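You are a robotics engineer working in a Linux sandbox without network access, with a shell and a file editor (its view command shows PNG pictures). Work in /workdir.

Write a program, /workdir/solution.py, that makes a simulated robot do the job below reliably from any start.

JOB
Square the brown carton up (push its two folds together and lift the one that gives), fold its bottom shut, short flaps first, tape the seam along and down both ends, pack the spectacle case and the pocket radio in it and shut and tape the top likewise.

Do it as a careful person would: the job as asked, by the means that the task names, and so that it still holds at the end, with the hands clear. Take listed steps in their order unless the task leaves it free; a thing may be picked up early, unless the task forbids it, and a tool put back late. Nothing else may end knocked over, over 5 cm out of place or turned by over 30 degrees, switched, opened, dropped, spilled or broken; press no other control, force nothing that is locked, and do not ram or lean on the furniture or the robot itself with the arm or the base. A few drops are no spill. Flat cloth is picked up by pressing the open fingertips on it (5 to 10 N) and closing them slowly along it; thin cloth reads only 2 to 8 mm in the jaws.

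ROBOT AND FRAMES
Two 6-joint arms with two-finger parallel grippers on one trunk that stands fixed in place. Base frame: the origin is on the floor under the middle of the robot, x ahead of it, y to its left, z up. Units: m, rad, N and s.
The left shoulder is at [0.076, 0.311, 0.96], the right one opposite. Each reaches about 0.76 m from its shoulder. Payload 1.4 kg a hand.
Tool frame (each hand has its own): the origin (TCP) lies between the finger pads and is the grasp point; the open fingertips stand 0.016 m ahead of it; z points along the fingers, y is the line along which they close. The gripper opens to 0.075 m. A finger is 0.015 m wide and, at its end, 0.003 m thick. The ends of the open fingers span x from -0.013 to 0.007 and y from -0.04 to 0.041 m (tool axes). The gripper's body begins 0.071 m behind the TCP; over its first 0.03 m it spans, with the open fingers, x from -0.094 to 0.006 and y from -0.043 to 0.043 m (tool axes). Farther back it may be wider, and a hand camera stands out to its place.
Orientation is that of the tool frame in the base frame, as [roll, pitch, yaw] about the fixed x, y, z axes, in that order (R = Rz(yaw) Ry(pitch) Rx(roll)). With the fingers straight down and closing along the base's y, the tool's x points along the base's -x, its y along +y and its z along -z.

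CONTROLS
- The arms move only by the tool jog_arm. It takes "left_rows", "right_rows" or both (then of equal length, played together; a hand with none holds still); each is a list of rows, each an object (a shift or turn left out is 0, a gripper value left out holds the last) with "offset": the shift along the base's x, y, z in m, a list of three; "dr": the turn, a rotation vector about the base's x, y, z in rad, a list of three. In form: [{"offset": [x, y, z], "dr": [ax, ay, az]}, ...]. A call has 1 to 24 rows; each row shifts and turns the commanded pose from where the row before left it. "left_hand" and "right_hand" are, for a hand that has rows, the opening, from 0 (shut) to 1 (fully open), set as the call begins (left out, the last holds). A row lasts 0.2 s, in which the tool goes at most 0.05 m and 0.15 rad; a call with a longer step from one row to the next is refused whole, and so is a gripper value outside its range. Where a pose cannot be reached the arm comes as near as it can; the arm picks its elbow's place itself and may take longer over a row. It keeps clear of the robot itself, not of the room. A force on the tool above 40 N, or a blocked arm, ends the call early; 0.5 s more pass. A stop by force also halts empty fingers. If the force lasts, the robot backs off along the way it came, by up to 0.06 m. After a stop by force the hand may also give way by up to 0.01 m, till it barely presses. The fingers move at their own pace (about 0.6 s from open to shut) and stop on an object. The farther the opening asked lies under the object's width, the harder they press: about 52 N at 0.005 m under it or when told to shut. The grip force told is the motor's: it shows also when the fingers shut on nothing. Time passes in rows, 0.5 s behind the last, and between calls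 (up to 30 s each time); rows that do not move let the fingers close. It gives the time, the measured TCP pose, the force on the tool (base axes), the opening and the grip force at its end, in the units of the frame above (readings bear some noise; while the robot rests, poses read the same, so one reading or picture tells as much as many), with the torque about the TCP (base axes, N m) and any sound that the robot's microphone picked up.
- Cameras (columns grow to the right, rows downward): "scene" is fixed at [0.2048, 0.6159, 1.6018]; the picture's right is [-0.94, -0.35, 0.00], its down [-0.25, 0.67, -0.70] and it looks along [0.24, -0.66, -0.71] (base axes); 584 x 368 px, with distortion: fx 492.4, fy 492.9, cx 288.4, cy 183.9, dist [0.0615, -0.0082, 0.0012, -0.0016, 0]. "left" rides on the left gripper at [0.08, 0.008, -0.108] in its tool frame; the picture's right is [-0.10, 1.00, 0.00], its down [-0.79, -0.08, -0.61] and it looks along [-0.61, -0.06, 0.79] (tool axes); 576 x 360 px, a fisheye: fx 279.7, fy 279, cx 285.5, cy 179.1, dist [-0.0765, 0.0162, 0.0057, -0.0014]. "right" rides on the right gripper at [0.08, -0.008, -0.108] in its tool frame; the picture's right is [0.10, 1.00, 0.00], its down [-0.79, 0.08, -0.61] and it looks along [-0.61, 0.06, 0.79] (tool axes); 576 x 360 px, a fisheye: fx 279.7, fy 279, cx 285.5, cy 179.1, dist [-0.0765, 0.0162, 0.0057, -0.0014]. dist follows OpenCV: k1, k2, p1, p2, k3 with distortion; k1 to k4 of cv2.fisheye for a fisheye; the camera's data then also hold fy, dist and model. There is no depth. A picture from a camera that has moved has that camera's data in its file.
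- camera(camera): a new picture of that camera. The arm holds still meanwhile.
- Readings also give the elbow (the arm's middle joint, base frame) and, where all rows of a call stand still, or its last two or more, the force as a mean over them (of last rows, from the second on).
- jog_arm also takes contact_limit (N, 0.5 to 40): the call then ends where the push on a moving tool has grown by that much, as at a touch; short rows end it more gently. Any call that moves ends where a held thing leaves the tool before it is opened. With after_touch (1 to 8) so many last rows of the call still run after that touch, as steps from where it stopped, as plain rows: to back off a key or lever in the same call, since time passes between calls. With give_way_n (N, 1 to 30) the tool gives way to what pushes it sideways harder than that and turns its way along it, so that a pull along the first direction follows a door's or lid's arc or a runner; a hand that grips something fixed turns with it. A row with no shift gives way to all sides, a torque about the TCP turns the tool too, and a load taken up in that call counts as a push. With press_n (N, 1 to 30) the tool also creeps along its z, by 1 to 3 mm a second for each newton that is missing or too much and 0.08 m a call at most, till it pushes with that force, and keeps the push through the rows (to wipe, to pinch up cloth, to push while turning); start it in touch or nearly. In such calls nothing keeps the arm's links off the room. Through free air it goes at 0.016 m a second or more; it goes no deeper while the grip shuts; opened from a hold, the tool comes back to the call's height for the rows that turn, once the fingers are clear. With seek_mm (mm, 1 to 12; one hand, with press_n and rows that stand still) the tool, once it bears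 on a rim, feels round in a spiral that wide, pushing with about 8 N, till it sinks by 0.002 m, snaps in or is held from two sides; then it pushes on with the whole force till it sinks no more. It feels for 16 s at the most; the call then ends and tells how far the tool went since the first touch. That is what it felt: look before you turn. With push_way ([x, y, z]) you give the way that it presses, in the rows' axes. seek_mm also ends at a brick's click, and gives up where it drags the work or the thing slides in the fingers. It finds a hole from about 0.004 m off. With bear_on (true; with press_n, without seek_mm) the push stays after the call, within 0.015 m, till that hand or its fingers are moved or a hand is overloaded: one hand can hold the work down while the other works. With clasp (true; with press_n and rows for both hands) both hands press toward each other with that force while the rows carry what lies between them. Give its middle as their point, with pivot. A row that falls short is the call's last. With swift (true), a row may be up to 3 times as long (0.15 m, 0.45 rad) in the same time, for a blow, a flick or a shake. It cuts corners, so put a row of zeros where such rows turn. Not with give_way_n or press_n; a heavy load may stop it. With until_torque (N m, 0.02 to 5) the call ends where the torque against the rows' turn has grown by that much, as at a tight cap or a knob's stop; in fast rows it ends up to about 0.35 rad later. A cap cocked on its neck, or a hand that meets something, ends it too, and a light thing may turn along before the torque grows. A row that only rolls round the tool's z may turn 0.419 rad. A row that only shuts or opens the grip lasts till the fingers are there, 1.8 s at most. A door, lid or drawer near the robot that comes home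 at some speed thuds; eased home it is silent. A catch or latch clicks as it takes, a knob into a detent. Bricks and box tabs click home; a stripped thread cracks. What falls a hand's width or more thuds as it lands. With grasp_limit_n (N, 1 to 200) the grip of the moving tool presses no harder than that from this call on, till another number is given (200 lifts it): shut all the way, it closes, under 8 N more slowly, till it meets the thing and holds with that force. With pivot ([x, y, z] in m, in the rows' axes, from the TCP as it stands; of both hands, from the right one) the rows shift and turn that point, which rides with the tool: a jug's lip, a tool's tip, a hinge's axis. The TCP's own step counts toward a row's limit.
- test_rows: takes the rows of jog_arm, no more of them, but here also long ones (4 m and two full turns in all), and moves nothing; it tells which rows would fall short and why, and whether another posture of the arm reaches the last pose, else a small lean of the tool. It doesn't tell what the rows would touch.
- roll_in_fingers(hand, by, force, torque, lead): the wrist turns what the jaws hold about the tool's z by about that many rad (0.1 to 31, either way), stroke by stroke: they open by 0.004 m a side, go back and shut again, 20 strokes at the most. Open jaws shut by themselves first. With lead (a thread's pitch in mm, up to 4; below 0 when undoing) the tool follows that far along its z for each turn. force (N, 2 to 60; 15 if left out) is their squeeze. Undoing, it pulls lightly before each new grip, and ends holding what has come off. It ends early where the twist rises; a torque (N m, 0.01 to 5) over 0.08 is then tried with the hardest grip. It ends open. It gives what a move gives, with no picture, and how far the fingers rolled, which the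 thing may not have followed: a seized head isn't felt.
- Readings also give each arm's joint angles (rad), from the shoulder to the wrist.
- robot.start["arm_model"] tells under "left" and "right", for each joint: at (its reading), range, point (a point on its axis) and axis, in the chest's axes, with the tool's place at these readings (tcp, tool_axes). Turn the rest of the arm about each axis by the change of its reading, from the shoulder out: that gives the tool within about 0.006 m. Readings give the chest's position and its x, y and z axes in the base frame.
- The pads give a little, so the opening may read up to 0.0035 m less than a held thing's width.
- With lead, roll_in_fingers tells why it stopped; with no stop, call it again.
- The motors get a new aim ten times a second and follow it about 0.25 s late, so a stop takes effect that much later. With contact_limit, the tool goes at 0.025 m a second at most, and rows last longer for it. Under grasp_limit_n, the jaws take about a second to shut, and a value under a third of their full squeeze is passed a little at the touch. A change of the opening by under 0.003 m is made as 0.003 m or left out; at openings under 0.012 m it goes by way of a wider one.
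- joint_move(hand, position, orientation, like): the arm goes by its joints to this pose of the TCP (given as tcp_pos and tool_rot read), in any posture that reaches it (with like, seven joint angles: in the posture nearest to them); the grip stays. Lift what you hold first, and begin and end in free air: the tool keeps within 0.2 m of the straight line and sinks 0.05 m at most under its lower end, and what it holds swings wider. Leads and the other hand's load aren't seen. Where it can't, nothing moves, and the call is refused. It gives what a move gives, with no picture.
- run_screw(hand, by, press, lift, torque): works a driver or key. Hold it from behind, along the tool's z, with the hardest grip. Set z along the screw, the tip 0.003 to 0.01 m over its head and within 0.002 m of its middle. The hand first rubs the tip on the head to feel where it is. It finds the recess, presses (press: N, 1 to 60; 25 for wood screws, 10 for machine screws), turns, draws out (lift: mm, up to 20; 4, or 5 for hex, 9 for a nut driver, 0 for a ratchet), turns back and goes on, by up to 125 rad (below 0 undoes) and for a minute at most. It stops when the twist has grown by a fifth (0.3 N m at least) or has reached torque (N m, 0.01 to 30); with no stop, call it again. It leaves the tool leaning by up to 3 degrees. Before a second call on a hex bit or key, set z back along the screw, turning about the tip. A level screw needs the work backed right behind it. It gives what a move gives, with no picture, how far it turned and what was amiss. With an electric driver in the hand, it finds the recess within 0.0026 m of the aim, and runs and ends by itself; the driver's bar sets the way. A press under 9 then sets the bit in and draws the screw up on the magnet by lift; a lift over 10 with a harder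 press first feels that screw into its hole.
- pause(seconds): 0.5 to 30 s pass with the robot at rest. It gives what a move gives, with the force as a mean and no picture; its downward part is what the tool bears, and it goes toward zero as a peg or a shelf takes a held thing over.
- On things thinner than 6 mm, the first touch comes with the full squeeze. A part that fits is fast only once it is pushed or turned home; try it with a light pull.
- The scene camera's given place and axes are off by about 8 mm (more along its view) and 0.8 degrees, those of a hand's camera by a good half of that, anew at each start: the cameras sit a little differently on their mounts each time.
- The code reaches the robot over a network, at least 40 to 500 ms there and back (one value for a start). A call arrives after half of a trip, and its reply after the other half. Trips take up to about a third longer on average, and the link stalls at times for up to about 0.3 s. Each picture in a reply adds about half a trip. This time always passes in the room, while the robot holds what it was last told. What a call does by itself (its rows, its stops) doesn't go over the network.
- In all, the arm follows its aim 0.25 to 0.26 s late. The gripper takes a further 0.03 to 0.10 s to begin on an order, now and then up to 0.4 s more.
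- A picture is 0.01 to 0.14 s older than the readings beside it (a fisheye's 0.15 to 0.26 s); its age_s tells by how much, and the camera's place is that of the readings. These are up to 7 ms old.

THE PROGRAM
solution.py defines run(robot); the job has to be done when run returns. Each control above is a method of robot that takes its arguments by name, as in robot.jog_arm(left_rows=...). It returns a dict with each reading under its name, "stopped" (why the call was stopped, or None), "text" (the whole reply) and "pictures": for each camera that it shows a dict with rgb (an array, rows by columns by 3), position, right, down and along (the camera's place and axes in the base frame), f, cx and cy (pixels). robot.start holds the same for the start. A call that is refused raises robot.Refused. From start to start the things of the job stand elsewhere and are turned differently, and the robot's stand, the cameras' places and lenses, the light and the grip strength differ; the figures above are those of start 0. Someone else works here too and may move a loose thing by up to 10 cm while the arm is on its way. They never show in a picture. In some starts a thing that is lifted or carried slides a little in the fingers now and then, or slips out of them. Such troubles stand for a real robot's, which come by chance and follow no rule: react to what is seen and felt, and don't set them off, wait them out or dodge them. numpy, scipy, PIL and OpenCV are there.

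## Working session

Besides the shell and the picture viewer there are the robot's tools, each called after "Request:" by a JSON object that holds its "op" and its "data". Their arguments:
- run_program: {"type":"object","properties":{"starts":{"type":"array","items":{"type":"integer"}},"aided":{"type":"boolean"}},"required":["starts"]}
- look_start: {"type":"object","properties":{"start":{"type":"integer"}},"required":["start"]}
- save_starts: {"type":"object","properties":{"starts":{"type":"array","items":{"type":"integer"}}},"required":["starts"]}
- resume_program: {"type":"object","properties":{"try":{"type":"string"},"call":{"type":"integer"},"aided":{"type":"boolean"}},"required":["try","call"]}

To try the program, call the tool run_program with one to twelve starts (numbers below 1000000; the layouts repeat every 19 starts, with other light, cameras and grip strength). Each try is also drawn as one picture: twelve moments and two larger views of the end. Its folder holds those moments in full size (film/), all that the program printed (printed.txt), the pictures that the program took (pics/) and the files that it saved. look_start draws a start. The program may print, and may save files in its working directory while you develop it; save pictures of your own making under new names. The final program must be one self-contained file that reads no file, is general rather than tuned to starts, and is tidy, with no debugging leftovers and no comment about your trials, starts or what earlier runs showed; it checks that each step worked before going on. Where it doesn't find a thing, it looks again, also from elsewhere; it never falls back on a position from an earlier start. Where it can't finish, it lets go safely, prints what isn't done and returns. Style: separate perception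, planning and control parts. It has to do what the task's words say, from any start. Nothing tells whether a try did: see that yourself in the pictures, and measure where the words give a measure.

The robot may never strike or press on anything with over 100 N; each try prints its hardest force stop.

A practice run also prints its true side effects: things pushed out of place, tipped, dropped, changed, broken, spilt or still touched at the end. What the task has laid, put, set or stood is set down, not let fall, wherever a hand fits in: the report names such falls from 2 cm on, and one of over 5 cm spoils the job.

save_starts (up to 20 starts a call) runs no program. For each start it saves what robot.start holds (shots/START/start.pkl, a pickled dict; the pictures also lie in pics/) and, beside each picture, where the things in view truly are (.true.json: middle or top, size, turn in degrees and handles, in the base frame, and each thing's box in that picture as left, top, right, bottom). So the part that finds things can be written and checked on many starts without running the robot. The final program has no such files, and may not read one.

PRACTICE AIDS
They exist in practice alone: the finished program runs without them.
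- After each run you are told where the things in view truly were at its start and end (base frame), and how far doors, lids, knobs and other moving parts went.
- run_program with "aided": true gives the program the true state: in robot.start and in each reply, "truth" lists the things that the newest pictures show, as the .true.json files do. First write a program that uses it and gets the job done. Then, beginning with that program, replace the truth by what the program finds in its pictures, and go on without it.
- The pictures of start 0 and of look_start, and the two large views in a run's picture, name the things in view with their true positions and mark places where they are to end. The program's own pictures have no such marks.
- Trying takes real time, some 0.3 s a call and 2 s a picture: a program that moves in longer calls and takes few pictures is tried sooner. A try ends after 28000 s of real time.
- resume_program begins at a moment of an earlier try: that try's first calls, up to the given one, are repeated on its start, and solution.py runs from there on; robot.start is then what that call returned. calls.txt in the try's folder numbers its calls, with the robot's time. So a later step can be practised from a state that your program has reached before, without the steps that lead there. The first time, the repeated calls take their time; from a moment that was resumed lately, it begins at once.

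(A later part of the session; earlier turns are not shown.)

```bash
cd /workdir; sed -n 250,330p dev/src/7_skills.py
```

```text
                    for hand, side in SIDES.items()}

        axes = self.approach(Carton.name, plan, 0.0)
        carton, half, reached = self.world.carton, apart, 0
        self.world.put(outcome(carton), carton)
        self.arms.reach(aims_at(0, 0.02), within=0.01)
        self.arms.reach(aims_at(0, 0.007), within=0.004)
        for share in [0, 0, *stops]:
            errors = self.arms.sweep(aims_at, np.linspace(reached, share, 4)[1:])
            along, reached = heading(way(carton, share)[1]), share
            wider = (errors['right'] - errors['left']) @ along / 2
            half += wider
            note('clasp', share, half, errors['left'], errors['right'])
            if abs(half - apart) > 0.012:
                raise Trouble('the carton is not between the fingertips')
            for hand, side in SIDES.items():
                self.arms.learn(hand, side * wider * along)
        self.arms.sweep(lambda off: aims_at(1, off), [1e-4, 0.015, 0.035])

    def shift(self, target):
        """Slides the standing carton toward another place: by its end walls, unless its long walls face the hands."""
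        def way(carton, share):
            there = carton.toward(target, share)
            return there.centre - (0.0 if carton.shut else 0.015) * UP, there.yaw - 90 * lengthwise, there.hull()

        lengthwise = self.world.carton.yaw > -24
        if lengthwise:
            target = target.at(target.place, max(target.yaw, -45))
        stops = np.linspace(0, 1, 2 + int(self.world.carton.apart(target) / 0.025))
        self.clasp(way, lambda carton: carton.toward(target, 1), [*stops[1:], 1], 7.0 if self.world.carton.shut else 5.0,
                   SIDE if lengthwise else END)

    def tip_over(self):
        """Turns the standing carton away from the robot till it lies on a long wall.

        The hands turn with it, and keep its lower edge just off the table even if it trails them.
        """
        def way(carton, share):
            tilt = 90 * share
            axes = carton.axes @ about(0, -np.radians(tilt))
            rise = max(SIDE * sin(t) + carton.depth * cos(t) for t in (tilt, tilt * share ** 0.6)) + 0.008 * sin(2 * tilt)
            middle = carton.place + 0.04 * share * carton.across + (TABLE + rise) * UP
            return middle - 0.025 * axes[:, 1], carton.yaw, [Box(middle, axes, np.array([END, SIDE, carton.depth]))]

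        def outcome(carton):
            return Carton(*(carton.place + 0.04 * carton.across)[:2], carton.yaw, shut=True)

        self.clasp(way, outcome, [0.06, *np.linspace(0, 1, 9)[1:], 1], 12.0, spin=-np.pi / 2 * self.world.carton.along)

    # -------------------------------------------------------------------------------------------------------- folding
    def fold(self, *choices):
        """Of several choices of strokes for the hands, makes the easiest; the fingertips stay on the flaps."""
        def plan(carton):
            others = {OTHER[hand]: self.arms.spheres(hand) for hand in self.holding}
            strokes, axes = easiest_strokes(carton, choices, self.world.surroundings(), others)
            return {hand: Aim(strokes[hand].touch(carton, 0, 0.025)[0], axes[hand](0)) for hand in strokes}, (strokes, axes)

        def aim(hand, bend, off=0.0):
            point, normal = strokes[hand].touch(carton, bend, off)
            turn = axes[hand](bend / full_bend(carton, {hand: strokes[hand]}))
            return Aim(point, turn, strokes[hand].force(carton, bend) * (off == 0), tip_toward(turn, -normal))

        strokes, axes = self.approach(Carton.name, plan, 0.0)
        carton = self.world.carton
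        full = full_bend(carton, strokes)
        self.arms.reach({hand: aim(hand, 0, 0.012) for hand in strokes}, within=0.004)
        bends = [0, *np.linspace(0, full, 2 + int(full / 11)), full + 2]
        for first, last in zip(bends, bends[1:]):
            errors = self.arms.sweep(lambda bend: {hand: aim(hand, bend) for hand in strokes}, np.linspace(first, last, 4)[1:])
            for hand, stroke in strokes.items():
                self.arms.learn(hand, errors[hand] * UP * stroke.holds(carton, last))
                reached = min(last, full_bend(carton, {hand: stroke}))
                back = [aim(hand, bend, 0.001).moved(0.012 * UP) for bend in np.linspace(reached, reached / 3, 10)]
                rise = (carton.centre[2] + 0.142 - back[-1].point[2]) * UP - 0.025 * back[-1].axes[:, 2] * [1, 1, 0]
                self.holding[hand] = back + [back[-1].moved(rise)]
            lag = max(errors[hand] @ stroke.touch(carton, last)[1] for hand, stroke in strokes.items())
            note('fold', last, lag * 1000, *errors.values(), *(self.arms.reading[hand + '_force'] for hand in strokes))
            if lag > 0.015:
                raise Trouble('a flap does not fold')
        self.world.put(carton.folded({stroke.wall: stroke.angle for stroke in strokes.values()}))
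```

Request:
{"op": "run_program", "data": {"starts": [24,19,23,25], "aided": true}}

```text
start 24: the program ran to its end; ended at 1496 s after 769 calls; force stops 0; side effects: none; picture: runs/082_start24/film.png
truly, at the start (base frame, m): brown carton middle [0.502, 0.021, 0.737], turned -77.0 degrees; spectacle case middle [0.554, 0.228, 0.757], turned 80.0 degrees; brown carton inside top [0.464, 0.012, 0.813], turned -77.0 degrees; pocket radio middle [0.571, 0.308, 0.77], turned 166.0 degrees; brown carton back bottom flap middle [0.454, -0.144, 0.746], turned to 0.0 degrees (shut 90.0, open 0.0); brown carton front bottom flap middle [0.42, 0.002, 0.737], turned to 0.0 degrees (shut 90.0, open 0.0); brown carton left bottom flap middle [0.416, 0.037, 0.743], turned to 0.0 degrees (shut 90.0, open 0.0); brown carton right bottom flap middle [0.466, -0.178, 0.739], turned to -0.0 degrees (shut 90.0, open 0.0); brown carton back wall middle [0.536, -0.126, 0.746], turned to 178.0 degrees (shut 90.0, open 0.0); brown carton left wall middle [0.494, 0.055, 0.743], turned to 2.0 degrees (shut 90.0, open 0.0); brown carton right wall middle [0.544, -0.16, 0.739], turned to 2.0 degrees (shut 90.0, open 0.0); brown carton back top flap middle [0.617, -0.107, 0.746], turned to 0.0 degrees (shut 90.0, open 0.0); brown carton front top flap middle [0.584, 0.039, 0.737], turned to 0.0 degrees (shut 90.0, open 0.0); brown carton left top flap middle [0.572, 0.073, 0.743], turned to 0.0 degrees (shut 90.0, open 0.0); brown carton right top flap middle [0.621, -0.142, 0.739], turned to -0.0 degrees (shut 90.0, open 0.0)
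truly, at the end (base frame, m): brown carton middle [0.552, -0.021, 0.782], turned -35.0 degrees; brown carton left top flap middle [0.446, -0.042, 0.818], turned to 99.2 degrees (shut 90.0, open 0.0); brown carton back top flap middle [0.485, -0.116, 0.828], turned to 90.2 degrees (shut 90.0, open 0.0); brown carton left wall middle [0.416, -0.02, 0.782], turned to 90.1 degrees (shut 90.0, open 0.0); brown carton back wall middle [0.463, -0.147, 0.782], turned to 89.9 degrees (shut 90.0, open 0.0); brown carton front top flap middle [0.53, -0.053, 0.828], turned to 89.8 degrees (shut 90.0, open 0.0); brown carton right top flap middle [0.568, -0.126, 0.824], turned to 89.9 degrees (shut 90.0, open 0.0); brown carton right wall middle [0.599, -0.148, 0.782], turned to 90.1 degrees (shut 90.0, open 0.0)
truly, parts that move: brown carton back bottom flap turns from 90 (shut) to 0 (open) degrees: 0 at the start, -8.1 to 90.2 on the way, 90 at the end; brown carton front bottom flap turns from 90 (shut) to 0 (open) degrees: 0 at the start, -1 to 90.5 on the way, 90 at the end; brown carton left bottom flap turns from 90 (shut) to 0 (open) degrees: 0 at the start, 0 to 163.2 on the way, 89.7 at the end; brown carton right bottom flap turns from 90 (shut) to 0 (open) degrees: -0 at the start, -0.1 to 162.3 on the way, 89.7 at the end; brown carton back wall turns from 90 (shut) to 0 (open) degrees: 178 at the start, 45 to 178 on the way, 89.9 at the end; brown carton left wall turns from 90 (shut) to 0 (open) degrees: 2 at the start, 2 to 135 on the way, 90.1 at the end; brown carton right wall turns from 90 (shut) to 0 (open) degrees: 2 at the start, 2 to 135 on the way, 90.1 at the end; brown carton back top flap turns from 90 (shut) to 0 (open) degrees: 0 at the start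, -1 to 90.3 on the way, 90.2 at the end
#0 finding the    #6 survey True cart ERR 5 -2 z0.741 y-0.5 c=2 tape ERR 4 -6 z0.764 y-0.2 t0  pock ERR 9 2 z0.770 y-0.0 t0  spec ERR 8 1 z0.757 y0.4 t0  tray ERR 6 -1 z0.742 y0.8 t0 
#6 making room #6 squaring the #65 standing it  #108 folding the  #247 laying the t #267 taping the b load 0.685 [-9 -2 2] (-0.128 -0.121 0.282)
taped TTTTTTTTTTT
#347 turning the  #392 standing it  #416 packing the  #447 packing the    #458 STOP stopped in row 3 (left hand): the held thing left the tool; the commanded pose is now the measured one []
#458 TROUBLE ['pack', 'take']
Trouble: stopped in row 3 (left hand): the held thing left the tool; the commanded pose is now the measured one.
#502 folding the  #604 TROUBLE ['fold_top', 'fold_long_flaps', 'move_carton', 'shift', 'clasp']
Trouble: the carton is not between the fingertips.
#661 taping the t load 0.696 [-1 -2 4] (-0.342 -0.474 0.228)
taped TTTTTTTTTTT
taped TTTTTTTTTTT
#745 putting the  #767 putting the  #767 taking the h The carton is packed and taped.
end #769 t=1496 cpu=102

start 19: the program ran to its end; ended at 1312 s after 704 calls; force stops 0; side effects: none; picture: runs/082_start19/film.png
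truly, at the start (base frame, m): spectacle case middle [0.456, 0.22, 0.757], turned 0.0 degrees; brown carton inside top [0.486, -0.071, 0.813], turned -121.0 degrees; pocket radio middle [0.538, 0.217, 0.77], turned 86.0 degrees; brown carton back bottom flap middle [0.371, -0.177, 0.746], turned to 0.0 degrees (shut 90.0, open 0.0); brown carton right bottom flap middle [0.357, -0.209, 0.739], turned to -0.0 degrees (shut 90.0, open 0.0); brown carton back wall middle [0.443, -0.22, 0.746], turned to 178.0 degrees (shut 90.0, open 0.0); brown carton front bottom flap middle [0.448, -0.048, 0.737], turned to 0.0 degrees (shut 90.0, open 0.0); brown carton left bottom flap middle [0.47, -0.02, 0.743], turned to 0.0 degrees (shut 90.0, open 0.0); brown carton back top flap middle [0.515, -0.263, 0.746], turned to 0.0 degrees (shut 90.0, open 0.0); brown carton left wall middle [0.538, -0.061, 0.743], turned to 2.0 degrees (shut 90.0, open 0.0); brown carton front top flap middle [0.592, -0.134, 0.737], turned to 0.0 degrees (shut 90.0, open 0.0); brown carton left top flap middle [0.607, -0.102, 0.743], turned to 0.0 degrees (shut 90.0, open 0.0); lost property tray middle [0.496, 0.218, 0.742], turned -2.0 degrees
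truly, at the end (base frame, m): brown carton middle [0.542, -0.033, 0.782], turned -43.0 degrees; brown carton back top flap middle [0.468, -0.122, 0.828], turned to 90.3 degrees (shut 90.0, open 0.0); brown carton left top flap middle [0.439, -0.04, 0.818], turned to 99.6 degrees (shut 90.0, open 0.0); brown carton back wall middle [0.441, -0.15, 0.782], turned to 92.4 degrees (shut 90.0, open 0.0); brown carton left wall middle [0.41, -0.015, 0.782], turned to 87.6 degrees (shut 90.0, open 0.0); brown carton front top flap middle [0.516, -0.061, 0.828], turned to 90.3 degrees (shut 90.0, open 0.0); lost property tray middle [0.496, 0.218, 0.742], turned -2.0 degrees
truly, parts that move: brown carton back bottom flap turns from 90 (shut) to 0 (open) degrees: 0 at the start, -9.5 to 90.5 on the way, 90 at the end; brown carton right bottom flap turns from 90 (shut) to 0 (open) degrees: -0 at the start, -0 to 158.4 on the way, 89.7 at the end; brown carton back wall turns from 90 (shut) to 0 (open) degrees: 178 at the start, 45 to 178 on the way, 92.4 at the end; brown carton front bottom flap turns from 90 (shut) to 0 (open) degrees: 0 at the start, -2.7 to 90.5 on the way, 90 at the end; brown carton left bottom flap turns from 90 (shut) to 0 (open) degrees: 0 at the start, 0 to 158.9 on the way, 89.7 at the end; brown carton back top flap turns from 90 (shut) to 0 (open) degrees: 0 at the start, -0.9 to 90.3 on the way, 90.3 at the end; brown carton left wall turns from 90 (shut) to 0 (open) degrees: 2 at the start, 2 to 135 on the way, 87.6 at the end; brown carton front top flap turns from 90 (shut) to 0 (open) degrees: 0 at the start, -8.5 to 90.3 on the way, 90.3 at the end
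#0 finding the    #6 survey True cart ERR -3 -6 z0.741 y-1.2 c=2 tape ERR -10 -9 z0.764 y-1.1 t0  pock ERR 6 -4 z0.770 y-0.6 t0  spec ERR 5 -3 z0.757 y-1.0 t0  tray ERR 4 3 z0.742 y-0.4 t0 
#6 making room #6 squaring the #66 standing it  #89 folding the  #206 laying the t #227 taping the b load 0.598 [-12 1 3] (-0.511 -0.377 -0.405)
taped TTTTTTTTTTT
#311 turning the  #359 standing it  #384 packing the  #415 packing the    #422 look NO 0.74/9.1 0.70/9.1 pock(0.544 0.213 -94.6) ERR 6 -4 z0.770 y-0.6 t0 
#463 folding the  #594 taping the t load 0.53 [-16 -1 -4] (-0.194 0.507 0.819)
taped TTTTTTTTT.T
taped TTTTTTTTTTT
#681 putting the  #702 putting the  #702 taking the h The carton is packed and taped.
end #704 t=1312 cpu=96

start 23: the program ran to its end; ended at 1180 s after 738 calls; force stops 0; side effects: none; picture: runs/082_start23/film.png
truly, at the start (base frame, m): brown carton middle [0.548, -0.174, 0.737], turned -100.0 degrees; spectacle case middle [0.584, 0.072, 0.757], turned 96.0 degrees; brown carton inside top [0.509, -0.167, 0.813], turned -100.0 degrees; pocket radio middle [0.579, 0.154, 0.77], turned -178.0 degrees; brown carton back bottom flap middle [0.439, -0.307, 0.746], turned to 0.0 degrees (shut 90.0, open 0.0); brown carton front bottom flap middle [0.466, -0.159, 0.737], turned to 0.0 degrees (shut 90.0, open 0.0); brown carton right bottom flap middle [0.436, -0.342, 0.739], turned to -0.0 degrees (shut 90.0, open 0.0); brown carton left bottom flap middle [0.476, -0.126, 0.743], turned to 0.0 degrees (shut 90.0, open 0.0); brown carton back wall middle [0.521, -0.322, 0.746], turned to 178.0 degrees (shut 90.0, open 0.0); brown carton left wall middle [0.554, -0.14, 0.743], turned to 2.0 degrees (shut 90.0, open 0.0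); brown carton back top flap middle [0.604, -0.337, 0.746], turned to 0.0 degrees (shut 90.0, open 0.0); brown carton front top flap middle [0.631, -0.189, 0.737], turned to 0.0 degrees (shut 90.0, open 0.0); brown carton left top flap middle [0.633, -0.154, 0.743], turned to 0.0 degrees (shut 90.0, open 0.0)
truly, at the end (base frame, m): brown carton middle [0.542, -0.071, 0.782], turned -39.0 degrees; brown carton back top flap middle [0.468, -0.16, 0.828], turned to 90.3 degrees (shut 90.0, open 0.0); brown carton back wall middle [0.444, -0.189, 0.782], turned to 89.7 degrees (shut 90.0, open 0.0); brown carton left top flap middle [0.436, -0.084, 0.819], turned to 97.6 degrees (shut 90.0, open 0.0); brown carton right top flap middle [0.55, -0.177, 0.824], turned to 90.0 degrees (shut 90.0, open 0.0); brown carton front top flap middle [0.518, -0.101, 0.828], turned to 90.3 degrees (shut 90.0, open 0.0); brown carton left wall middle [0.407, -0.059, 0.782], turned to 90.3 degrees (shut 90.0, open 0.0); red tape gun middle [0.58, -0.554, 0.764], turned 29.0 degrees
truly, parts that move: brown carton back bottom flap turns from 90 (shut) to 0 (open) degrees: 0 at the start, -9.3 to 90.5 on the way, 90 at the end; brown carton front bottom flap turns from 90 (shut) to 0 (open) degrees: 0 at the start, -0.6 to 90.5 on the way, 90 at the end; brown carton right bottom flap turns from 90 (shut) to 0 (open) degrees: -0 at the start, -0 to 161.2 on the way, 89.7 at the end; brown carton left bottom flap turns from 90 (shut) to 0 (open) degrees: 0 at the start, 0 to 159.7 on the way, 89.7 at the end; brown carton back wall turns from 90 (shut) to 0 (open) degrees: 178 at the start, 45 to 178 on the way, 89.7 at the end; brown carton left wall turns from 90 (shut) to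 0 (open) degrees: 2 at the start, 2 to 135 on the way, 90.3 at the end; brown carton back top flap turns from 90 (shut) to 0 (open) degrees: 0 at the start, -1.5 to 90.3 on the way, 90.3 at the end; brown carton front top flap turns from 90 (shut) to 0 (open) degrees: 0 at the start, -7 to 90.3 on the way, 90.3 at the end
#0 finding the    #6 survey True cart ERR -0 -4 z0.742 y-1.0 t0 c=2 tape ERR -3 -7 z0.764 y-1.5 t0  pock ERR 7 -0 z0.770 y-0.6 t0  spec ERR 5 -2 z0.757 y-1.6 t0  tray ERR 9 -2 z0.742 y1.0 t0 
#6 making room #6 squaring the #83 standing it  #107 folding the  #223 laying the t #247 taping the b   #253 look NO 0.53/6.0 0.54/6.0 tape(0.480 -0.580 40.8) ERR 8 10 z0.764 y1.8 t0 
load 0.624 [-7 -3 4] (1.23 -0.491 0.702)
taped TTTTTTTTTTT
#347 turning the  #394 standing it  #419 packing the  #453 packing the  #488 folding the  #636 taping the t load 0.66 [-11 -1 2] (0.434 1.78 -0.519)
taped TTTTTTTTTTT
#715 putting the  #736 putting the  #736 taking the h The carton is packed and taped.
end #738 t=1180 cpu=93

start 25: the program ran to its end; ended at 1269 s after 658 calls; force stops 0; side effects: none; picture: runs/082_start25/film.png
truly, at the start (base frame, m): brown carton middle [0.465, -0.201, 0.737], turned -82.0 degrees; spectacle case middle [0.49, 0.11, 0.757], turned 99.0 degrees; brown carton inside top [0.425, -0.206, 0.813], turned -82.0 degrees; pocket radio middle [0.48, 0.191, 0.77], turned -175.0 degrees; brown carton left bottom flap middle [0.381, -0.177, 0.743], turned to 0.0 degrees (shut 90.0, open 0.0); brown carton front bottom flap middle [0.382, -0.212, 0.737], turned to 0.0 degrees (shut 90.0, open 0.0); brown carton left wall middle [0.46, -0.166, 0.743], turned to 2.0 degrees (shut 90.0, open 0.0); brown carton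 back bottom flap middle [0.401, -0.361, 0.746], turned to 0.0 degrees (shut 90.0, open 0.0); brown carton back wall middle [0.484, -0.35, 0.746], turned to 178.0 degrees (shut 90.0, open 0.0); brown carton left top flap middle [0.539, -0.156, 0.743], turned to 0.0 degrees (shut 90.0, open 0.0); brown carton front top flap middle [0.548, -0.19, 0.737], turned to 0.0 degrees (shut 90.0, open 0.0); brown carton back top flap middle [0.567, -0.339, 0.746], turned to 0.0 degrees (shut 90.0, open 0.0); lost property tray middle [0.485, 0.15, 0.742], turned 97.0 degrees
truly, at the end (base frame, m): brown carton middle [0.537, -0.043, 0.782], turned -44.0 degrees; brown carton back top flap middle [0.461, -0.13, 0.828], turned to 90.3 degrees (shut 90.0, open 0.0); brown carton back wall middle [0.434, -0.157, 0.782], turned to 92.6 degrees (shut 90.0, open 0.0); brown carton right top flap middle [0.537, -0.152, 0.824], turned to 90.0 degrees (shut 90.0, open 0.0); brown carton left top flap middle [0.433, -0.047, 0.819], turned to 97.5 degrees (shut 90.0, open 0.0); brown carton front top flap middle [0.51, -0.07, 0.828], turned to 90.3 degrees (shut 90.0, open 0.0); brown carton left wall middle [0.405, -0.022, 0.782], turned to 87.4 degrees (shut 90.0, open 0.0); brown carton right wall middle [0.566, -0.178, 0.782], turned to 87.4 degrees (shut 90.0, open 0.0); lost property tray middle [0.484, 0.156, 0.742], turned 98.0 degrees
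truly, parts that move: brown carton left bottom flap turns from 90 (shut) to 0 (open) degrees: 0 at the start, 0 to 156.6 on the way, 89.7 at the end; brown carton front bottom flap turns from 90 (shut) to 0 (open) degrees: 0 at the start, -1.3 to 90.4 on the way, 90 at the end; brown carton left wall turns from 90 (shut) to 0 (open) degrees: 2 at the start, 2 to 135 on the way, 87.4 at the end; brown carton back bottom flap turns from 90 (shut) to 0 (open) degrees: 0 at the start, -9.9 to 90.4 on the way, 90 at the end; brown carton back wall turns from 90 (shut) to 0 (open) degrees: 178 at the start, 45 to 178 on the way, 92.6 at the end; brown carton left top flap turns from 90 (shut) to 0 (open) degrees: 0 at the start, 0 to 161.2 on the way, 97.5 at the end; brown carton front top flap turns from 90 (shut) to 0 (open) degrees: 0 at the start, -8.1 to 90.3 on the way, 90.3 at the end; brown carton back top flap turns from 90 (shut) to 0 (open) degrees: 0 at the start, -1.7 to 90.3 on the way, 90.3 at the end
#0 finding the    #6 survey True cart ERR 3 -6 z0.742 y-0.2 t0 c=2 tape ERR 8 -13 z0.764 y1.5 t0  pock ERR 1 -1 z0.770 y-0.7 t0  spec ERR 1 -2 z0.757 y-0.2 t0  tray ERR 1 -1 z0.742 y1.8 t0 
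#6 making room #6 squaring the #46 standing it  #70 folding the  #188 laying the t #210 taping the b load 0.571 [-9 -1 -1] (0.598 -1.23 0.234)
taped TTTTTTTTTTT
#291 turning the  #339 standing it  #364 packing the  #395 packing the  #426 folding the  #557 taping the t load 0.575 [-11 -3 1] (0.792 4.41 0.785)
taped TTTTTTTTTTT
#635 putting the  #656 putting the  #656 taking the h The carton is packed and taped.
end #658 t=1269 cpu=82
```

View /workdir/runs/082_start24/film.png

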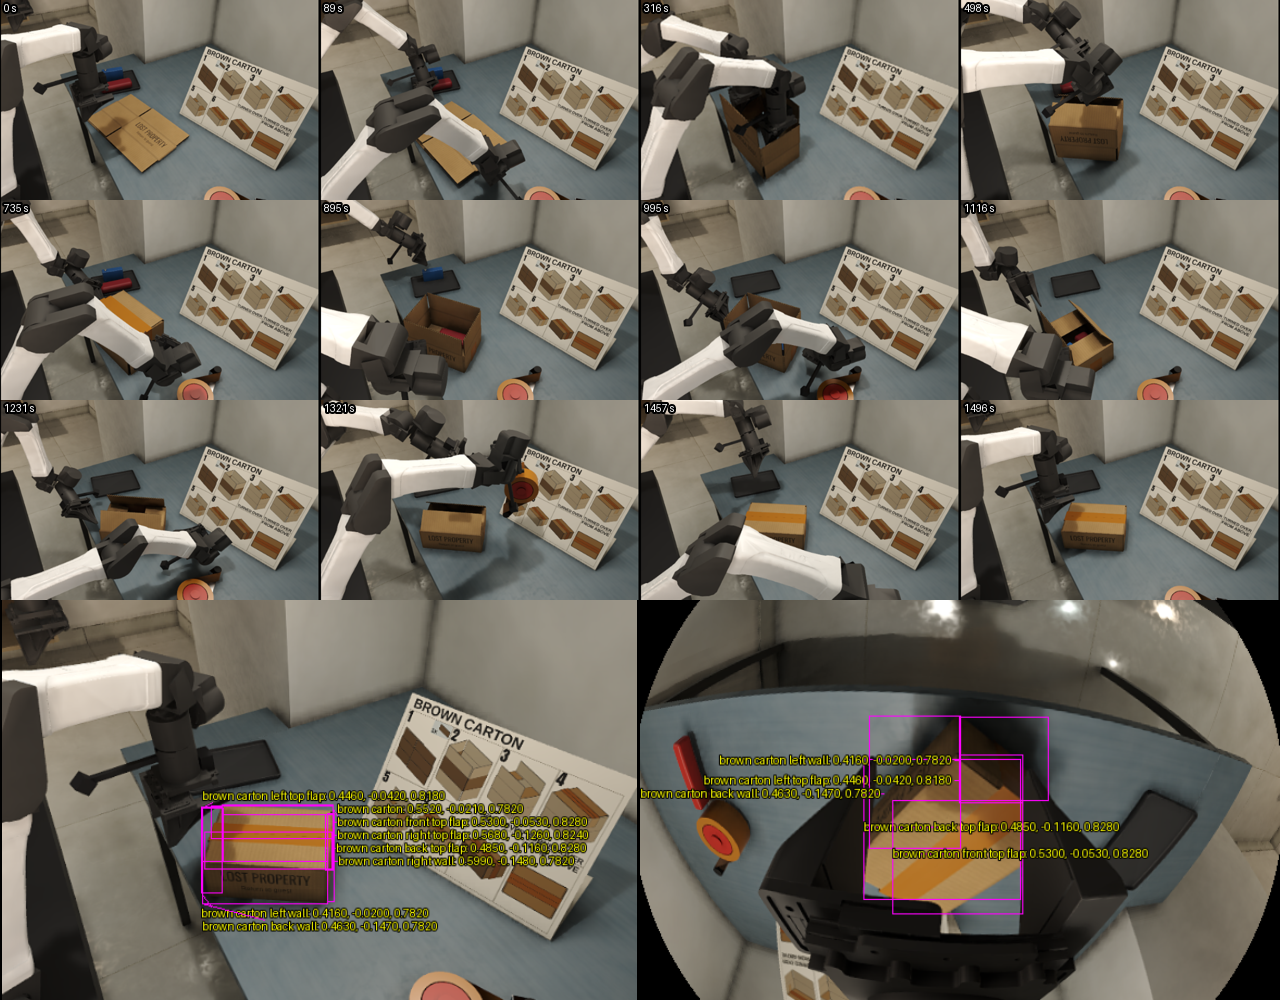

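```bash
cd /workdir; sed -n '/packing the pocket/,/taping the top/p' runs/082_start24/detail.txt | cut -c1-200 | head -150
```

```text
STEP packing the pocket radio
#447 t=884 packing the pocket radio
packing for (-0.61 -3.36 -0.23 -3.97 0.55 -4.56)
place packing_place 0.974 (0.44 -0.117 -54.8) 0.837
packing for (-0.31 -3.36 0.29 -3.97 0.55 -4.56)
  #453 look ok 0.94/5.5 pock(0.574 0.311 -14.0) ERR 3 3 z0.770 y-0.0 t0 
gap 0.0299
  #458 STOP stopped in row 3 (left hand): the held thing left the tool; the commanded pose is now the measured one []
#458 TROUBLE ['pack', 'take']
  #464 look ok 0.96/4.4 C(0.449 -0.118 -52.4 up c90.2 [1, 2, 1, -1]) ERR 3 2 z0.782 y1.8 t90 c=87 b:90/90/-/- t:1/-0/-0/0
  #468 look ok 0.91/5.7,0.91/5.7,0.63/7.6 pock(0.572 0.314 -13.7) ERR 4 3 z0.770 y0.3 t0 
packing for (-0.61 -3.13 -0.23 -3.74 0.55 -4.34)
place packing_place 0.974 (0.44 -0.117 -54.8) 0.808
packing for (-0.34 -3.13 0.26 -3.74 0.55 -4.34)
  #474 look ok 0.93/5.6 pock(0.572 0.313 -14.7) ERR 4 2 z0.770 y-0.7 t0 
gap 0.0299
  #485 look ok 0.91/4.3 C(0.450 -0.118 -52.4 up c90.2 [1, 2, 0, -1]) ERR 4 2 z0.782 y1.7 t90 c=87 b:90/90/90/90 t:1/-0/-0/0
  #502 look ok 0.77/7.4,0.83/7.7,0.40/7.6 pock(0.454 -0.174 -40.4) ERR 8 -1 z0.773 y-0.4 t0 
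STEP folding the top shut
#502 t=976 folding the top shut
place folding_place 0.973 (0.429 -0.128 -80) 0.493
attitude left 1.32 [0 0 0]
attitude right 1.31 (-3.78 2.58 -1.1)
  #509 look ok 0.82/3.9 C(0.448 -0.117 -54.0 up c90.2 [0, -2, -2, 1]) ERR 2 3 z0.782 y0.1 t90 c=87 b:90/90/-/90 t:1/-0/-0/0
clasp 0 0.111 [5 -4 10] [3 1 1]
clasp 0 0.111 [5 -6 9] [9 -3 1]
clasp 0.333 0.111 [-3 -11 9] [13 -4 3]
clasp 0.667 0.112 [-11 1 -9] [1 3 3]
clasp 1 0.112 [-5 6 -9] [-5 5 3]
clasp 1 0.113 [-2 6 -9] [-8 4 1]
  #522 look ok 0.68/4.3,0.71/4.1 0.69/4.1,0.68/4.1 C(0.418 -0.121 -81.9 up c90.2 [0, -4, 5, 1]) ERR 2 2 z0.782 y-0.1 t90 c=87 b:-/90/90/90 t:1/-0/-0/0
attitude left 0.664 (25.1 2.39 -22.8)
attitude right 0.368 (-9.23 4.01 5.22)
strokes ((0 -0.04 157 0) (1 -0.033 106 6)) (0.664 0.368)
attitude left 0.521 (16 3.06 14.6)
attitude right 0.368 (-9.23 4.01 5.22)
strokes ((0 0 157 0) (1 -0.033 106 6)) (0.521 0.368)
  #528 look ok 0.72/3.8 0.72/3.8 C(0.417 -0.120 -81.2 up c90.2 [0, 0, 0, 1]) ERR 1 4 z0.782 y0.5 t90 c=87 b:90/90/90/90 t:1/-0/-0/0
fold 0 -0.392 [-1 -4 2] [-1 0 -1] (-1.2 0.8 -0.8) (-0.3 -1.3 0.5)
fold 10.5 2.79 [1 -1 1] [3 -3 -2] (-2 3 0.4) (2.7 -3.1 0.4)
fold 20.9 4.66 [1 1 3] [3 -5 0] (-2.9 5 3.9) (3.7 -5.1 1.2)
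fold 31.4 3 [-2 5 -5] [2 -3 1] (-2 4.5 1.1) (0.5 -4.4 1.7)
fold 41.9 2.49 [0 5 -2] [2 -1 1] (-3.1 5 3.1) (0.6 -4.4 2.1)
fold 52.3 0.0312 [1 2 -2] [1 -2 -1] (-3.8 6.4 2) (1.3 -3.8 2.2)
fold 62.8 1.77 [1 1 -2] [0 -3 0] (-3.3 6.5 2.7) (1.4 -3.9 3)
fold 73.3 0.829 [2 1 1] [-1 -1 -1] (0.9 2.7 3.9) (1.4 -3 3)
fold 83.8 1.2 [2 0 1] [-2 2 1] (-4.3 5.8 4) (-0.5 -2 3.6)
fold 94.2 1.65 [2 -2 2] [-3 3 1] (-0.6 1.8 2.8) (-0.7 -1.3 2.9)
fold 105 1.34 [2 -3 0] [-2 4 0] (-3.2 4.2 3.1) (-0.5 0 4)
fold 115 1.93 [3 -3 0] [-2 4 -1] (-1.2 1.8 4.3) (-0.4 1.6 8)
fold 126 1.99 [2 -4 0] [-4 7 -2] (4.2 -5.1 2.6) (0.2 2 8.5)
fold 136 0.00626 [-2 0 -2] [-3 6 -2] (1 -4.7 0.2) (-0.1 2.6 8.3)
fold 147 -0.0781 [-4 5 -5] [-2 4 -1] (0.9 -2.4 0.8) (-1 3.7 8.6)
fold 157 -0.0187 [-5 6 -4] [-1 3 -1] (2.4 -6.8 0.5) (-0.8 2.9 9.1)
fold 159 -0.236 [-4 5 -3] [2 1 0] (0.1 -4.7 -0.8) (-0.6 3.5 9.4)
peek held
creasing 0.392 74
crease 0 0.0029
crease 11.1 0.0029 [1 0 2] 0.969 (3.4 1.1 5)
crease 21.2 0.0026 [0 0 2] 0.972 (1.5 0.8 3.7)
crease 31.4 0.0026 [-2 0 1] 0.407 (0.4 1.7 5.2)
crease 41.6 0.0026 [-2 -1 0] 0.665 (-2.8 3.4 5.9)
crease 51.8 0.0026 [-3 -1 -1] 0.505 (0.1 2.3 3)
crease 62 0.0026 [-2 -1 -2] 0.491 (-1 3.3 3.6)
crease 62 0.0026 [-2 0 -2] 0.349 (-2.2 0.8 1.8)
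peek creased
creasing 0.527 84
  #570 look ok 0.92/3.7 C(0.419 -0.119 -83.1 up c90.3 [93, 90, -1, 32]) ERR 2 5 z0.782 y-0.3 t90 c=88 b:90/90/90/90 t:100/82/34/0
crease 0 0.0029
crease 9.88 0.0029 [1 -1 0] 2.44 (-2.3 1.9 3.4)
crease 20.3 0.0031 [3 -1 4] 1.94 (-1.7 2.6 3)
crease 30.7 0.0031 [3 -1 2] 1.22 (-1.3 1 4.9)
crease 41.2 0.0029 [3 0 -1] 0.751 (-3.7 2.1 3.4)
crease 51.6 0.0029 [1 -1 -1] 0.746 (-0.2 1.1 1.6)
crease 62 0.0029 [2 -1 0] 0.453 (-0.9 0.9 1.5)
crease 62 0.0029 [2 0 0] 0.529 (0.2 -1.1 -0.1)
peek creased
  #588 look ok 0.94/3.6 C(0.421 -0.123 -82.7 up c90.3 [91, 90, 31, 27]) ERR 2 3 z0.782 y0.1 t90 c=90 b:90/-/90/90 t:99/84/27/31
place taping_place 0.513 (0.502 -0.084 -38.5) -4.69
attitude left 1.32 [0 0 0]
attitude right 0.471 (10.2 -7.38 18.5)
  #595 look ok 0.80/3.6 C(0.420 -0.125 -82.5 up c90.2 [93, 90, 31, 27]) ERR 1 1 z0.782 y0.3 t90 c=90 b:90/-/90/90 t:99/84/27/31
clasp 0 0.113 [1 -1 2] [0 -2 -1]
clasp 0 0.113 [0 -1 -1] [0 -1 -1]
clasp 0.167 0.113 [4 1 -2] [1 0 -3]
clasp 0.333 0.113 [0 2 -3] [-1 2 1]
clasp 0.5 0.109 [2 1 -1] [-4 7 2]
clasp 0.667 0.102 [6 -2 4] [-7 6 3]
clasp 0.833 0.0922 [14 2 4] [-12 4 6]
#604 TROUBLE ['fold_top', 'fold_long_flaps', 'move_carton', 'shift', 'clasp']
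  #612 look ok 0.75/3.6,0.81/3.6 C(0.419 -0.134 -73.6 up c90.2 [92, 90, 29, 28]) ERR 3 2 z0.782 y0.1 t90 c=90 b:90/-/90/- t:99/84/27/31
  #616 look ok 0.81/3.6 C(0.419 -0.134 -73.6 up c90.2 [92, 90, 29, 28]) ERR 3 1 z0.782 y0.1 t90 c=90 b:-/-/90/- t:99/84/27/31
place taping_place 0.513 (0.502 -0.084 -38.5) -4.19
attitude left 1.32 [0 0 0]
attitude right 0.558 (12.5 2.7 20.9)
  #622 look ok 0.81/3.6 C(0.417 -0.135 -74.0 up c90.2 [92, 90, 30, 27]) ERR 1 0 z0.782 y-0.3 t90 c=90 b:90/90/90/90 t:99/84/27/31
clasp 0 0.113 [1 -1 2] [-2 0 0]
clasp 0 0.113 [0 0 -2] [0 0 0]
clasp 0.2 0.112 [-2 -1 -4] [1 0 0]
clasp 0.4 0.113 [2 2 -2] [0 0 0]
clasp 0.6 0.112 [0 2 -2] [-1 2 0]
clasp 0.8 0.113 [-2 1 -2] [-2 1 1]
clasp 1 0.112 [2 1 2] [-1 -1 1]
clasp 1 0.112 [1 1 0] [1 1 2]
  #637 look ok 0.87/3.7,0.87/3.7 C(0.502 -0.082 -37.4 up c90.2 [92, 90, 30, 27]) ERR 0 2 z0.782 y-1.1 t90 c=90 b:90/90/90/90 t:99/84/27/31
attitude left 1.32 (0.0744 -0.31 -0.0562)
attitude right 1.32 [0 0 0]
strokes ((3 -0.003 90 0) (2 0.003 90 0)) (1.32 1.32)
  #645 look ok 0.90/3.6 C(0.503 -0.080 -37.1 up c90.2 [92, 89, 31, 26]) ERR 1 4 z0.782 y-0.8 t90 c=90 b:-/-/90/90 t:99/84/27/31
fold 0 0.593 [-3 -1 -4] [0 -1 1] (2 0.3 0.9) (-2 -0.8 0.7)
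fold 10.6 -1.73 [-4 -1 -6] [-1 0 -3] (4.1 -0.3 0.9) (-3.9 -2.1 2.6)
fold 21.2 -0.284 [-4 1 -7] [-4 -3 -4] (-1.2 4.1 3.4) (-3.5 -3.8 3.3)
fold 31.9 -1.06 [-1 4 -3] [-7 -4 -5] (2.4 2.7 4.1) (-6.5 -3.9 4.5)
fold 42.5 2.41 [0 6 1] [-9 -5 -7] (-0.3 3.3 4.4) (-5 -4.4 5.2)
fold 53.1 1.76 [3 6 1] [0 2 -1] (0.3 3 4.5) (-1.7 -2.2 4.6)
fold 63.7 3.96 [6 3 3] [8 4 4] (1.6 1 4.8) (-0.4 -0.1 3.7)
fold 65.7 3.67 [5 -3 3] [8 3 4] (-0.7 1.6 3.3) (-0.7 0.3 3.9)
peek held
  #661 look ok 0.95/3.7,0.95/3.7 C(0.505 -0.080 -37.2 up c90.2 [92, 88, 49, 48]) ERR 2 4 z0.782 y-0.5 t90 c=90 b:-/90/-/90 t:99/87/48/51
STEP taping the top
```

```bash
cd /workdir; cat dev/src/3_things.py
```

```text
# ======================================================================================================================
# The things' models
# ======================================================================================================================
CARD = 0.0033
HALF_LENGTH, HALF_WIDTH, HALF_HEIGHT, FLAP = 0.11, 0.075, 0.0456, 0.0764
END, SIDE, RIM = HALF_LENGTH + CARD, HALF_WIDTH + CARD, HALF_HEIGHT + CARD
LEFT, RIGHT, NEAR, FAR = range(4)
OUTWARD = np.array([(-1.0, 0, 0), (1.0, 0, 0), (0, -1.0, 0), (0, 1.0, 0)])
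HINGE_HEIGHT = np.array([0.0416, 0.0416, HALF_HEIGHT, HALF_HEIGHT])


@dataclass(frozen=True)
class Thing:
    """Something on the table. It is made of boxes (`parts`) with rounded edges and shows in one `colour`.

    `leeway` is how far each of its parameters may be off, `roaming` how far round its place it is sought. `probes` are
    points in its own level frame, each set with the colour that it shows.
    """
    x: float
    y: float
    yaw: float

    rounding = 0.0
    leeway, roaming = (0.05, 0.05, 20.0), (0.12, 0.12, 35)

    @property
    def place(self):
        return np.array([self.x, self.y, 0.0])

    @property
    def along(self):
        return heading(self.yaw)

    @property
    def across(self):
        return heading(self.yaw + 90)

    @property
    def axes(self):
        return yawed(self.yaw)

    def at(self, place, yaw):
        return replace(self, x=place[0], y=place[1], yaw=yaw)

    def toward(self, other, share):
        return self.at(self.place + share * (other.place - self.place), self.yaw + share * (other.yaw - self.yaw))

    def apart(self, other):
        """How far the other lies from this one, a degree of turn counting as two millimetres."""
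        return np.hypot(norm(other.place - self.place), 0.002 * (other.yaw - self.yaw))

    def varied(self, by):
        return replace(self, x=self.x + by[0], y=self.y + by[1], yaw=self.yaw + by[2])

    def hull(self):
        return self.parts()

    def fallen(self):
        """The other states that the thing may be in after it has slipped out of the fingers here."""
        return ()


def lattice(xs, ys, z):
    return np.array([(x, y, z) for x in xs for y in ys])


def ring(half_x, half_y, z):
    return np.vstack([lattice(np.linspace(-half_x, half_x, 7), (-half_y, half_y), z),
                      lattice((-half_x, half_x), np.linspace(-half_y, half_y, 6)[1:-1], z)])


@dataclass(frozen=True)
class Carton(Thing):
    """The carton, standing or lying on a long wall with one mouth toward the robot.

    Its x axis runs along it to the right, its z axis out of the upper (or near) mouth. `corner` is the angle between
    its walls, `flaps` are the angles by which the flaps of that mouth are folded in, `shut` tells of the other mouth.
    """
    lying: bool = True
    corner: float = 90.0
    flaps: tuple = (0.0, 0.0, 0.0, 0.0)
    shut: bool = False

    name, colour = 'carton', 'brown'

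    @property
    def leeway(self):
        corner = 0.1 if self.shut else 12.0 if self.lying and self.corner > 6 else 2.0
        return (0.05, 0.05, 20.0, corner) + (1.0 if self.lying else 10.0,) * 4

    def varied(self, by):
        return replace(super().varied(by), corner=self.corner + by[3], flaps=tuple(np.add(self.flaps, by[4:])))

    def probes(self):
        corners = lattice((-0.85, 0, 0.85), (-0.88, 0, 0.88), 0)
        return [(np.vstack([b.centre + corners * b.half @ b.axes.T for b in self.at(ZERO, 0).parts()]), 'brown')]

    @property
    def axes(self):
        return yawed(self.yaw) @ about(0, np.pi / 2 * self.lying)

    @property
    def depth(self):
        """From the middle to the lower (or far) end."""
        return RIM if self.shut else HALF_HEIGHT + FLAP

    @property
    def centre(self):
        standing = CARD + HALF_WIDTH * sin(self.corner) if self.lying else self.depth
        return self.place + (TABLE + standing) * UP

    @property
    def top(self):
        return self.centre + RIM * UP

    def folded(self, angles):
        """The carton with some of its flaps, given by wall, at other angles."""
        return replace(self, flaps=tuple(angles.get(wall, angle) for wall, angle in enumerate(self.flaps)))

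    def holds(self, thing):
        return not self.lying and (np.abs((thing.place - self.place) @ self.axes[:, :2]) < (HALF_LENGTH, HALF_WIDTH)).all()

    def hinge(self, wall):
        """The middle of a wall's inner face and that face's outward normal, in the carton's own frame."""
        slant = np.array([cos(self.corner), sin(self.corner), 0.0])
        if wall in (NEAR, FAR):
            return OUTWARD[wall][1] * HALF_WIDTH * slant, OUTWARD[wall]
        return OUTWARD[wall] * HALF_LENGTH, OUTWARD[wall][0] * np.cross(slant, UP)

    def flap(self, wall, angle, mouth=1):
        """A flap's hinge, its direction from there and its outer face's normal, in the carton's own frame."""
        middle, out = self.hinge(wall)
        way = mouth * UP * cos(angle) - out * sin(angle)
        return middle + mouth * HINGE_HEIGHT[wall] * UP, way, out * cos(angle) + mouth * UP * sin(angle)

    def on_flap(self, wall, angle, reach, side=0.0):
        """A point on a flap's outer face, `reach` from the hinge and `side` along it, and the face's normal."""
        hinge, way, normal = self.flap(wall, angle)
        point = hinge + reach * way + CARD * normal + side * np.array([wall >= NEAR, wall < NEAR, 0])
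        return self.centre + self.axes @ point, self.axes @ normal

    def own_parts(self):
        """For each wall: the wall, its upper flap and its lower one."""
        boxes = []
        for wall in range(4):
            middle, out = self.hinge(wall)
            half = HALF_WIDTH if wall < NEAR else HALF_LENGTH
            boxes.append(Box(middle + out * CARD / 2, frame(out, UP), np.array([HINGE_HEIGHT[wall], half, CARD / 2])))
            for mouth, angle in ((1, self.flaps[wall]), (-1, 90 * self.shut)):
                hinge, way, normal = self.flap(wall, angle, mouth)
                boxes.append(Box(hinge + way * FLAP / 2 + normal * CARD / 2, frame(normal, way),
                                 np.array([FLAP / 2, half - 0.002, CARD / 2])))
        return boxes

    def parts(self):
        return placed(self.own_parts(), self.centre, self.axes)

    def hull(self):
        rise = HALF_HEIGHT + CARD + FLAP * max(cos(min(self.flaps)), 0)
        half = np.array([END + HALF_WIDTH * abs(cos(self.corner)), HALF_WIDTH * sin(self.corner) + CARD,
                         (rise + self.depth) / 2])
        return placed([Box((rise - self.depth) / 2 * UP, np.eye(3), half)], self.centre, self.axes)


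@dataclass(frozen=True)
class Item(Thing):
    """A block-shaped thing that stands on a surface at height `base`; its x axis is its long one."""
    base: float = TABLE + 0.004
    lean: float = 0.0

    WEIGHT, MASS_CENTRE, roaming = 1.2, ZERO, (0.2, 0.2, 90)

    @property
    def centre(self):
        return self.place + (self.base + self.half[2]) * UP

    @property
    def axes(self):
        return yawed(self.yaw) @ about(0, np.radians(self.lean))

    @classmethod
    def own_spheres(cls):
        length, width, height = cls.half
        radius = min(width, height)
        corners = np.vstack([lattice(np.linspace(-1, 1, 4), (-1, 1), z) for z in (-1, 1)]) * np.subtract(cls.half, radius)
        return np.unique(np.column_stack([corners, np.full(len(corners), radius)]), axis=0)

    @classmethod
    def own_parts(cls):
        return [Box(ZERO, np.eye(3), np.array(cls.half))]

    def parts(self):
        return placed(self.own_parts(), self.centre, self.axes)

    def probes(self):
        top = lattice(np.linspace(-0.88, 0.88, 9), (-0.6, 0, 0.6), 2) * self.half
        return [(top + (self.base - 0.4 * self.rounding) * UP, self.colour)]

    def fallen(self):
        return [kind(self.x, self.y, self.yaw) for kind in Item.__subclasses__() if kind.name == self.name]


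class Case(Item):
    name, colour, half, rounding, width = 'spectacle case', 'red', (0.075, 0.026, 0.018), 0.0115, 0.052


class Radio(Item):
    name, colour, half, rounding, width = 'pocket radio', 'blue', (0.05, 0.015, 0.0285), 0.004, 0.03


class FlatRadio(Item):
    name, colour, half, rounding, width = 'pocket radio', 'blue', (0.05, 0.0285, 0.015), 0.004, 0.057


class Tray(Thing):
    """The shallow tray in which the items lie. Its x axis is its long one; `width` is that of its rim."""
    name, colour, width = 'tray', 'black', 0.004

    @property
    def centre(self):
        return self.place + (TABLE + 0.007) * UP

    def parts(self):
        return [Box(self.centre, self.axes, np.array([0.11, 0.08, 0.007]))]

    def probes(self):
        return [(ring(0.103, 0.073, TABLE + 0.01), 'dark'), (ring(0.123, 0.093, TABLE + 0.005), 'table')]

    def carries(self, item, there):
        """Where an item in the tray is when the tray has been moved to another place."""
        turn = there.yaw - self.yaw
        return item.at(there.place + yawed(turn) @ (item.place - self.place), item.yaw + turn)


class Leaflet(Thing):
    """The folded sheet that stands behind the work like a tent; its origin is the middle of its front foot."""
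    name = 'leaflet'

    def parts(self):
        face = Box(np.array([0, 0.052, TABLE + 0.131]), about(0, np.radians(-20)), np.array([0.21, 0.004, 0.141]))
        return placed([face, span((-0.21, 0.09, TABLE), (0.21, 0.193, TABLE + 0.265))], self.place, yawed(self.yaw))

    def probes(self):
        def on_face(xs, rises):
            return np.array([(x, 0.364 * rise, TABLE + rise) for x in xs for rise in rises])

        margin = [on_face(np.linspace(-0.2, 0.2, 11), [0.008]), on_face((-0.202, 0.202), np.linspace(0.03, 0.24, 6))]
        drawings = on_face(np.add.outer((-0.145, -0.045, 0.055, 0.155), (-0.01, 0.01)).ravel(), (0.055, 0.07, 0.16, 0.175))
        beside = [lattice(np.linspace(-0.2, 0.2, 11), [-0.015], TABLE), lattice((-0.23, 0.23), (0, 0.04, 0.08), TABLE)]
        return [(np.vstack(margin), 'paper'), (drawings, 'brown'), (np.vstack(beside), 'worktop')]


class Gun(Thing):
    """The tape gun on its side. Its origin is where it is gripped, its x axis runs along the handle to the roller."""
    name, colour, rounding, width = 'tape gun', 'bright', 0.001, 0.022

    HEIGHT, WEIGHT = 0.021, 5.0
    ROLL, ROLL_RADIUS = np.array([0.111, 0.027, 0.009]), 0.053
    ROLLER, ROLLER_RADIUS = np.array([0.216, -0.032, 0.008]), 0.012
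    MASS_CENTRE = np.array([0.085, 0.018, 0.008])
    HANDLE = span((-0.079, -0.011, -0.007), (0.043, 0.011, 0.023))
    RUN = Box(np.array([0.184, 0.003, 0.008]), yawed(-62), np.array([0.054, 0.0012, 0.024]))

    @property
    def centre(self):
        return self.place + (TABLE + self.HEIGHT) * UP

    @classmethod
    def own_parts(cls):
        """The handle, the tape's run to the roller, and the roll as a twelve-sided prism."""
        half = np.array([cls.ROLL_RADIUS * 0.983, cls.ROLL_RADIUS * 0.263 + 0.002, 0.026])
        return [cls.HANDLE, cls.RUN] + [Box(cls.ROLL, yawed(a), half) for a in range(0, 180, 30)]

    @classmethod
    def own_spheres(cls):
        spheres = [(x, 0, z, 0.014) for x in (-0.068, -0.035, 0, 0.035) for z in (-0.004, 0.02)]
        spheres += [(*(cls.ROLL + 0.028 * heading(a)), 0.031) for a in range(0, 360, 60)]
        nose = ((0.216, -0.032), (0.193, -0.012), (0.17, -0.002))
        return np.array(spheres + [(x, y, z, 0.013) for x, y in nose for z in (-0.009, 0.025)])

    def parts(self):
        return placed(self.own_parts(), self.centre, self.axes)

    def probes(self):
        top = self.ROLL + (TABLE + self.HEIGHT + 0.026) * UP
        circle = np.array([heading(a) for a in range(0, 360, 30)])
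        handle = lattice(np.linspace(-0.072, 0.036, 8), (-0.005, 0.005), TABLE + self.HEIGHT + 0.018)
        return [(np.vstack([handle, top + 0.022 * circle]), 'red'), (top + 0.044 * circle, 'brown')]

    def hull(self):
        body = [self.HANDLE, Box(self.ROLL, np.eye(3), np.array([0.05, 0.05, 0.029])),
                span((0.14, -0.044, -0.021), (0.228, 0.01, 0.035))]
        return placed(body, self.centre, self.axes)


class Held:
    """A kind of thing between fingers that close along its y axis. It can slide there, and pivot about that axis."""
    leeway = (0.015, 0.004, 0.008, 1.5, 10.0, 1.5)

    def __init__(self, kind, centre, axes):
        self.kind, self.centre, self.axes = kind, centre, axes
        self.colour, self.rounding = kind.colour, kind.rounding

    def varied(self, by):
        return Held(self.kind, self.centre + self.axes @ by[:3], self.axes @ turned(np.radians(by[3:])))

    def parts(self):
        return placed(self.kind.own_parts(), self.centre, self.axes)


class World:
    """What is known of the table: the things on it by name, its front and left edges, and the places to be kept free.

    After a move that may have failed, a thing has other states in which it may be, until it is seen again.
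    """

    def __init__(self):
        self.things, self.otherwise, self.front, self.left, self.reserved = {}, {}, None, None, []

    @property
    def carton(self):
        return self.things[Carton.name]

    @property
    def items(self):
        return [thing for thing in self.things.values() if isinstance(thing, Item)]

    def put(self, thing, *otherwise):
        self.things[thing.name], self.otherwise[thing.name] = thing, otherwise

    def obstacles(self, *without):
        return [box for name, thing in self.things.items() if name not in without for box in thing.hull()]

    def surroundings(self, *without):
        """All obstacles but the carton."""
        return self.obstacles(Carton.name, *without)
```

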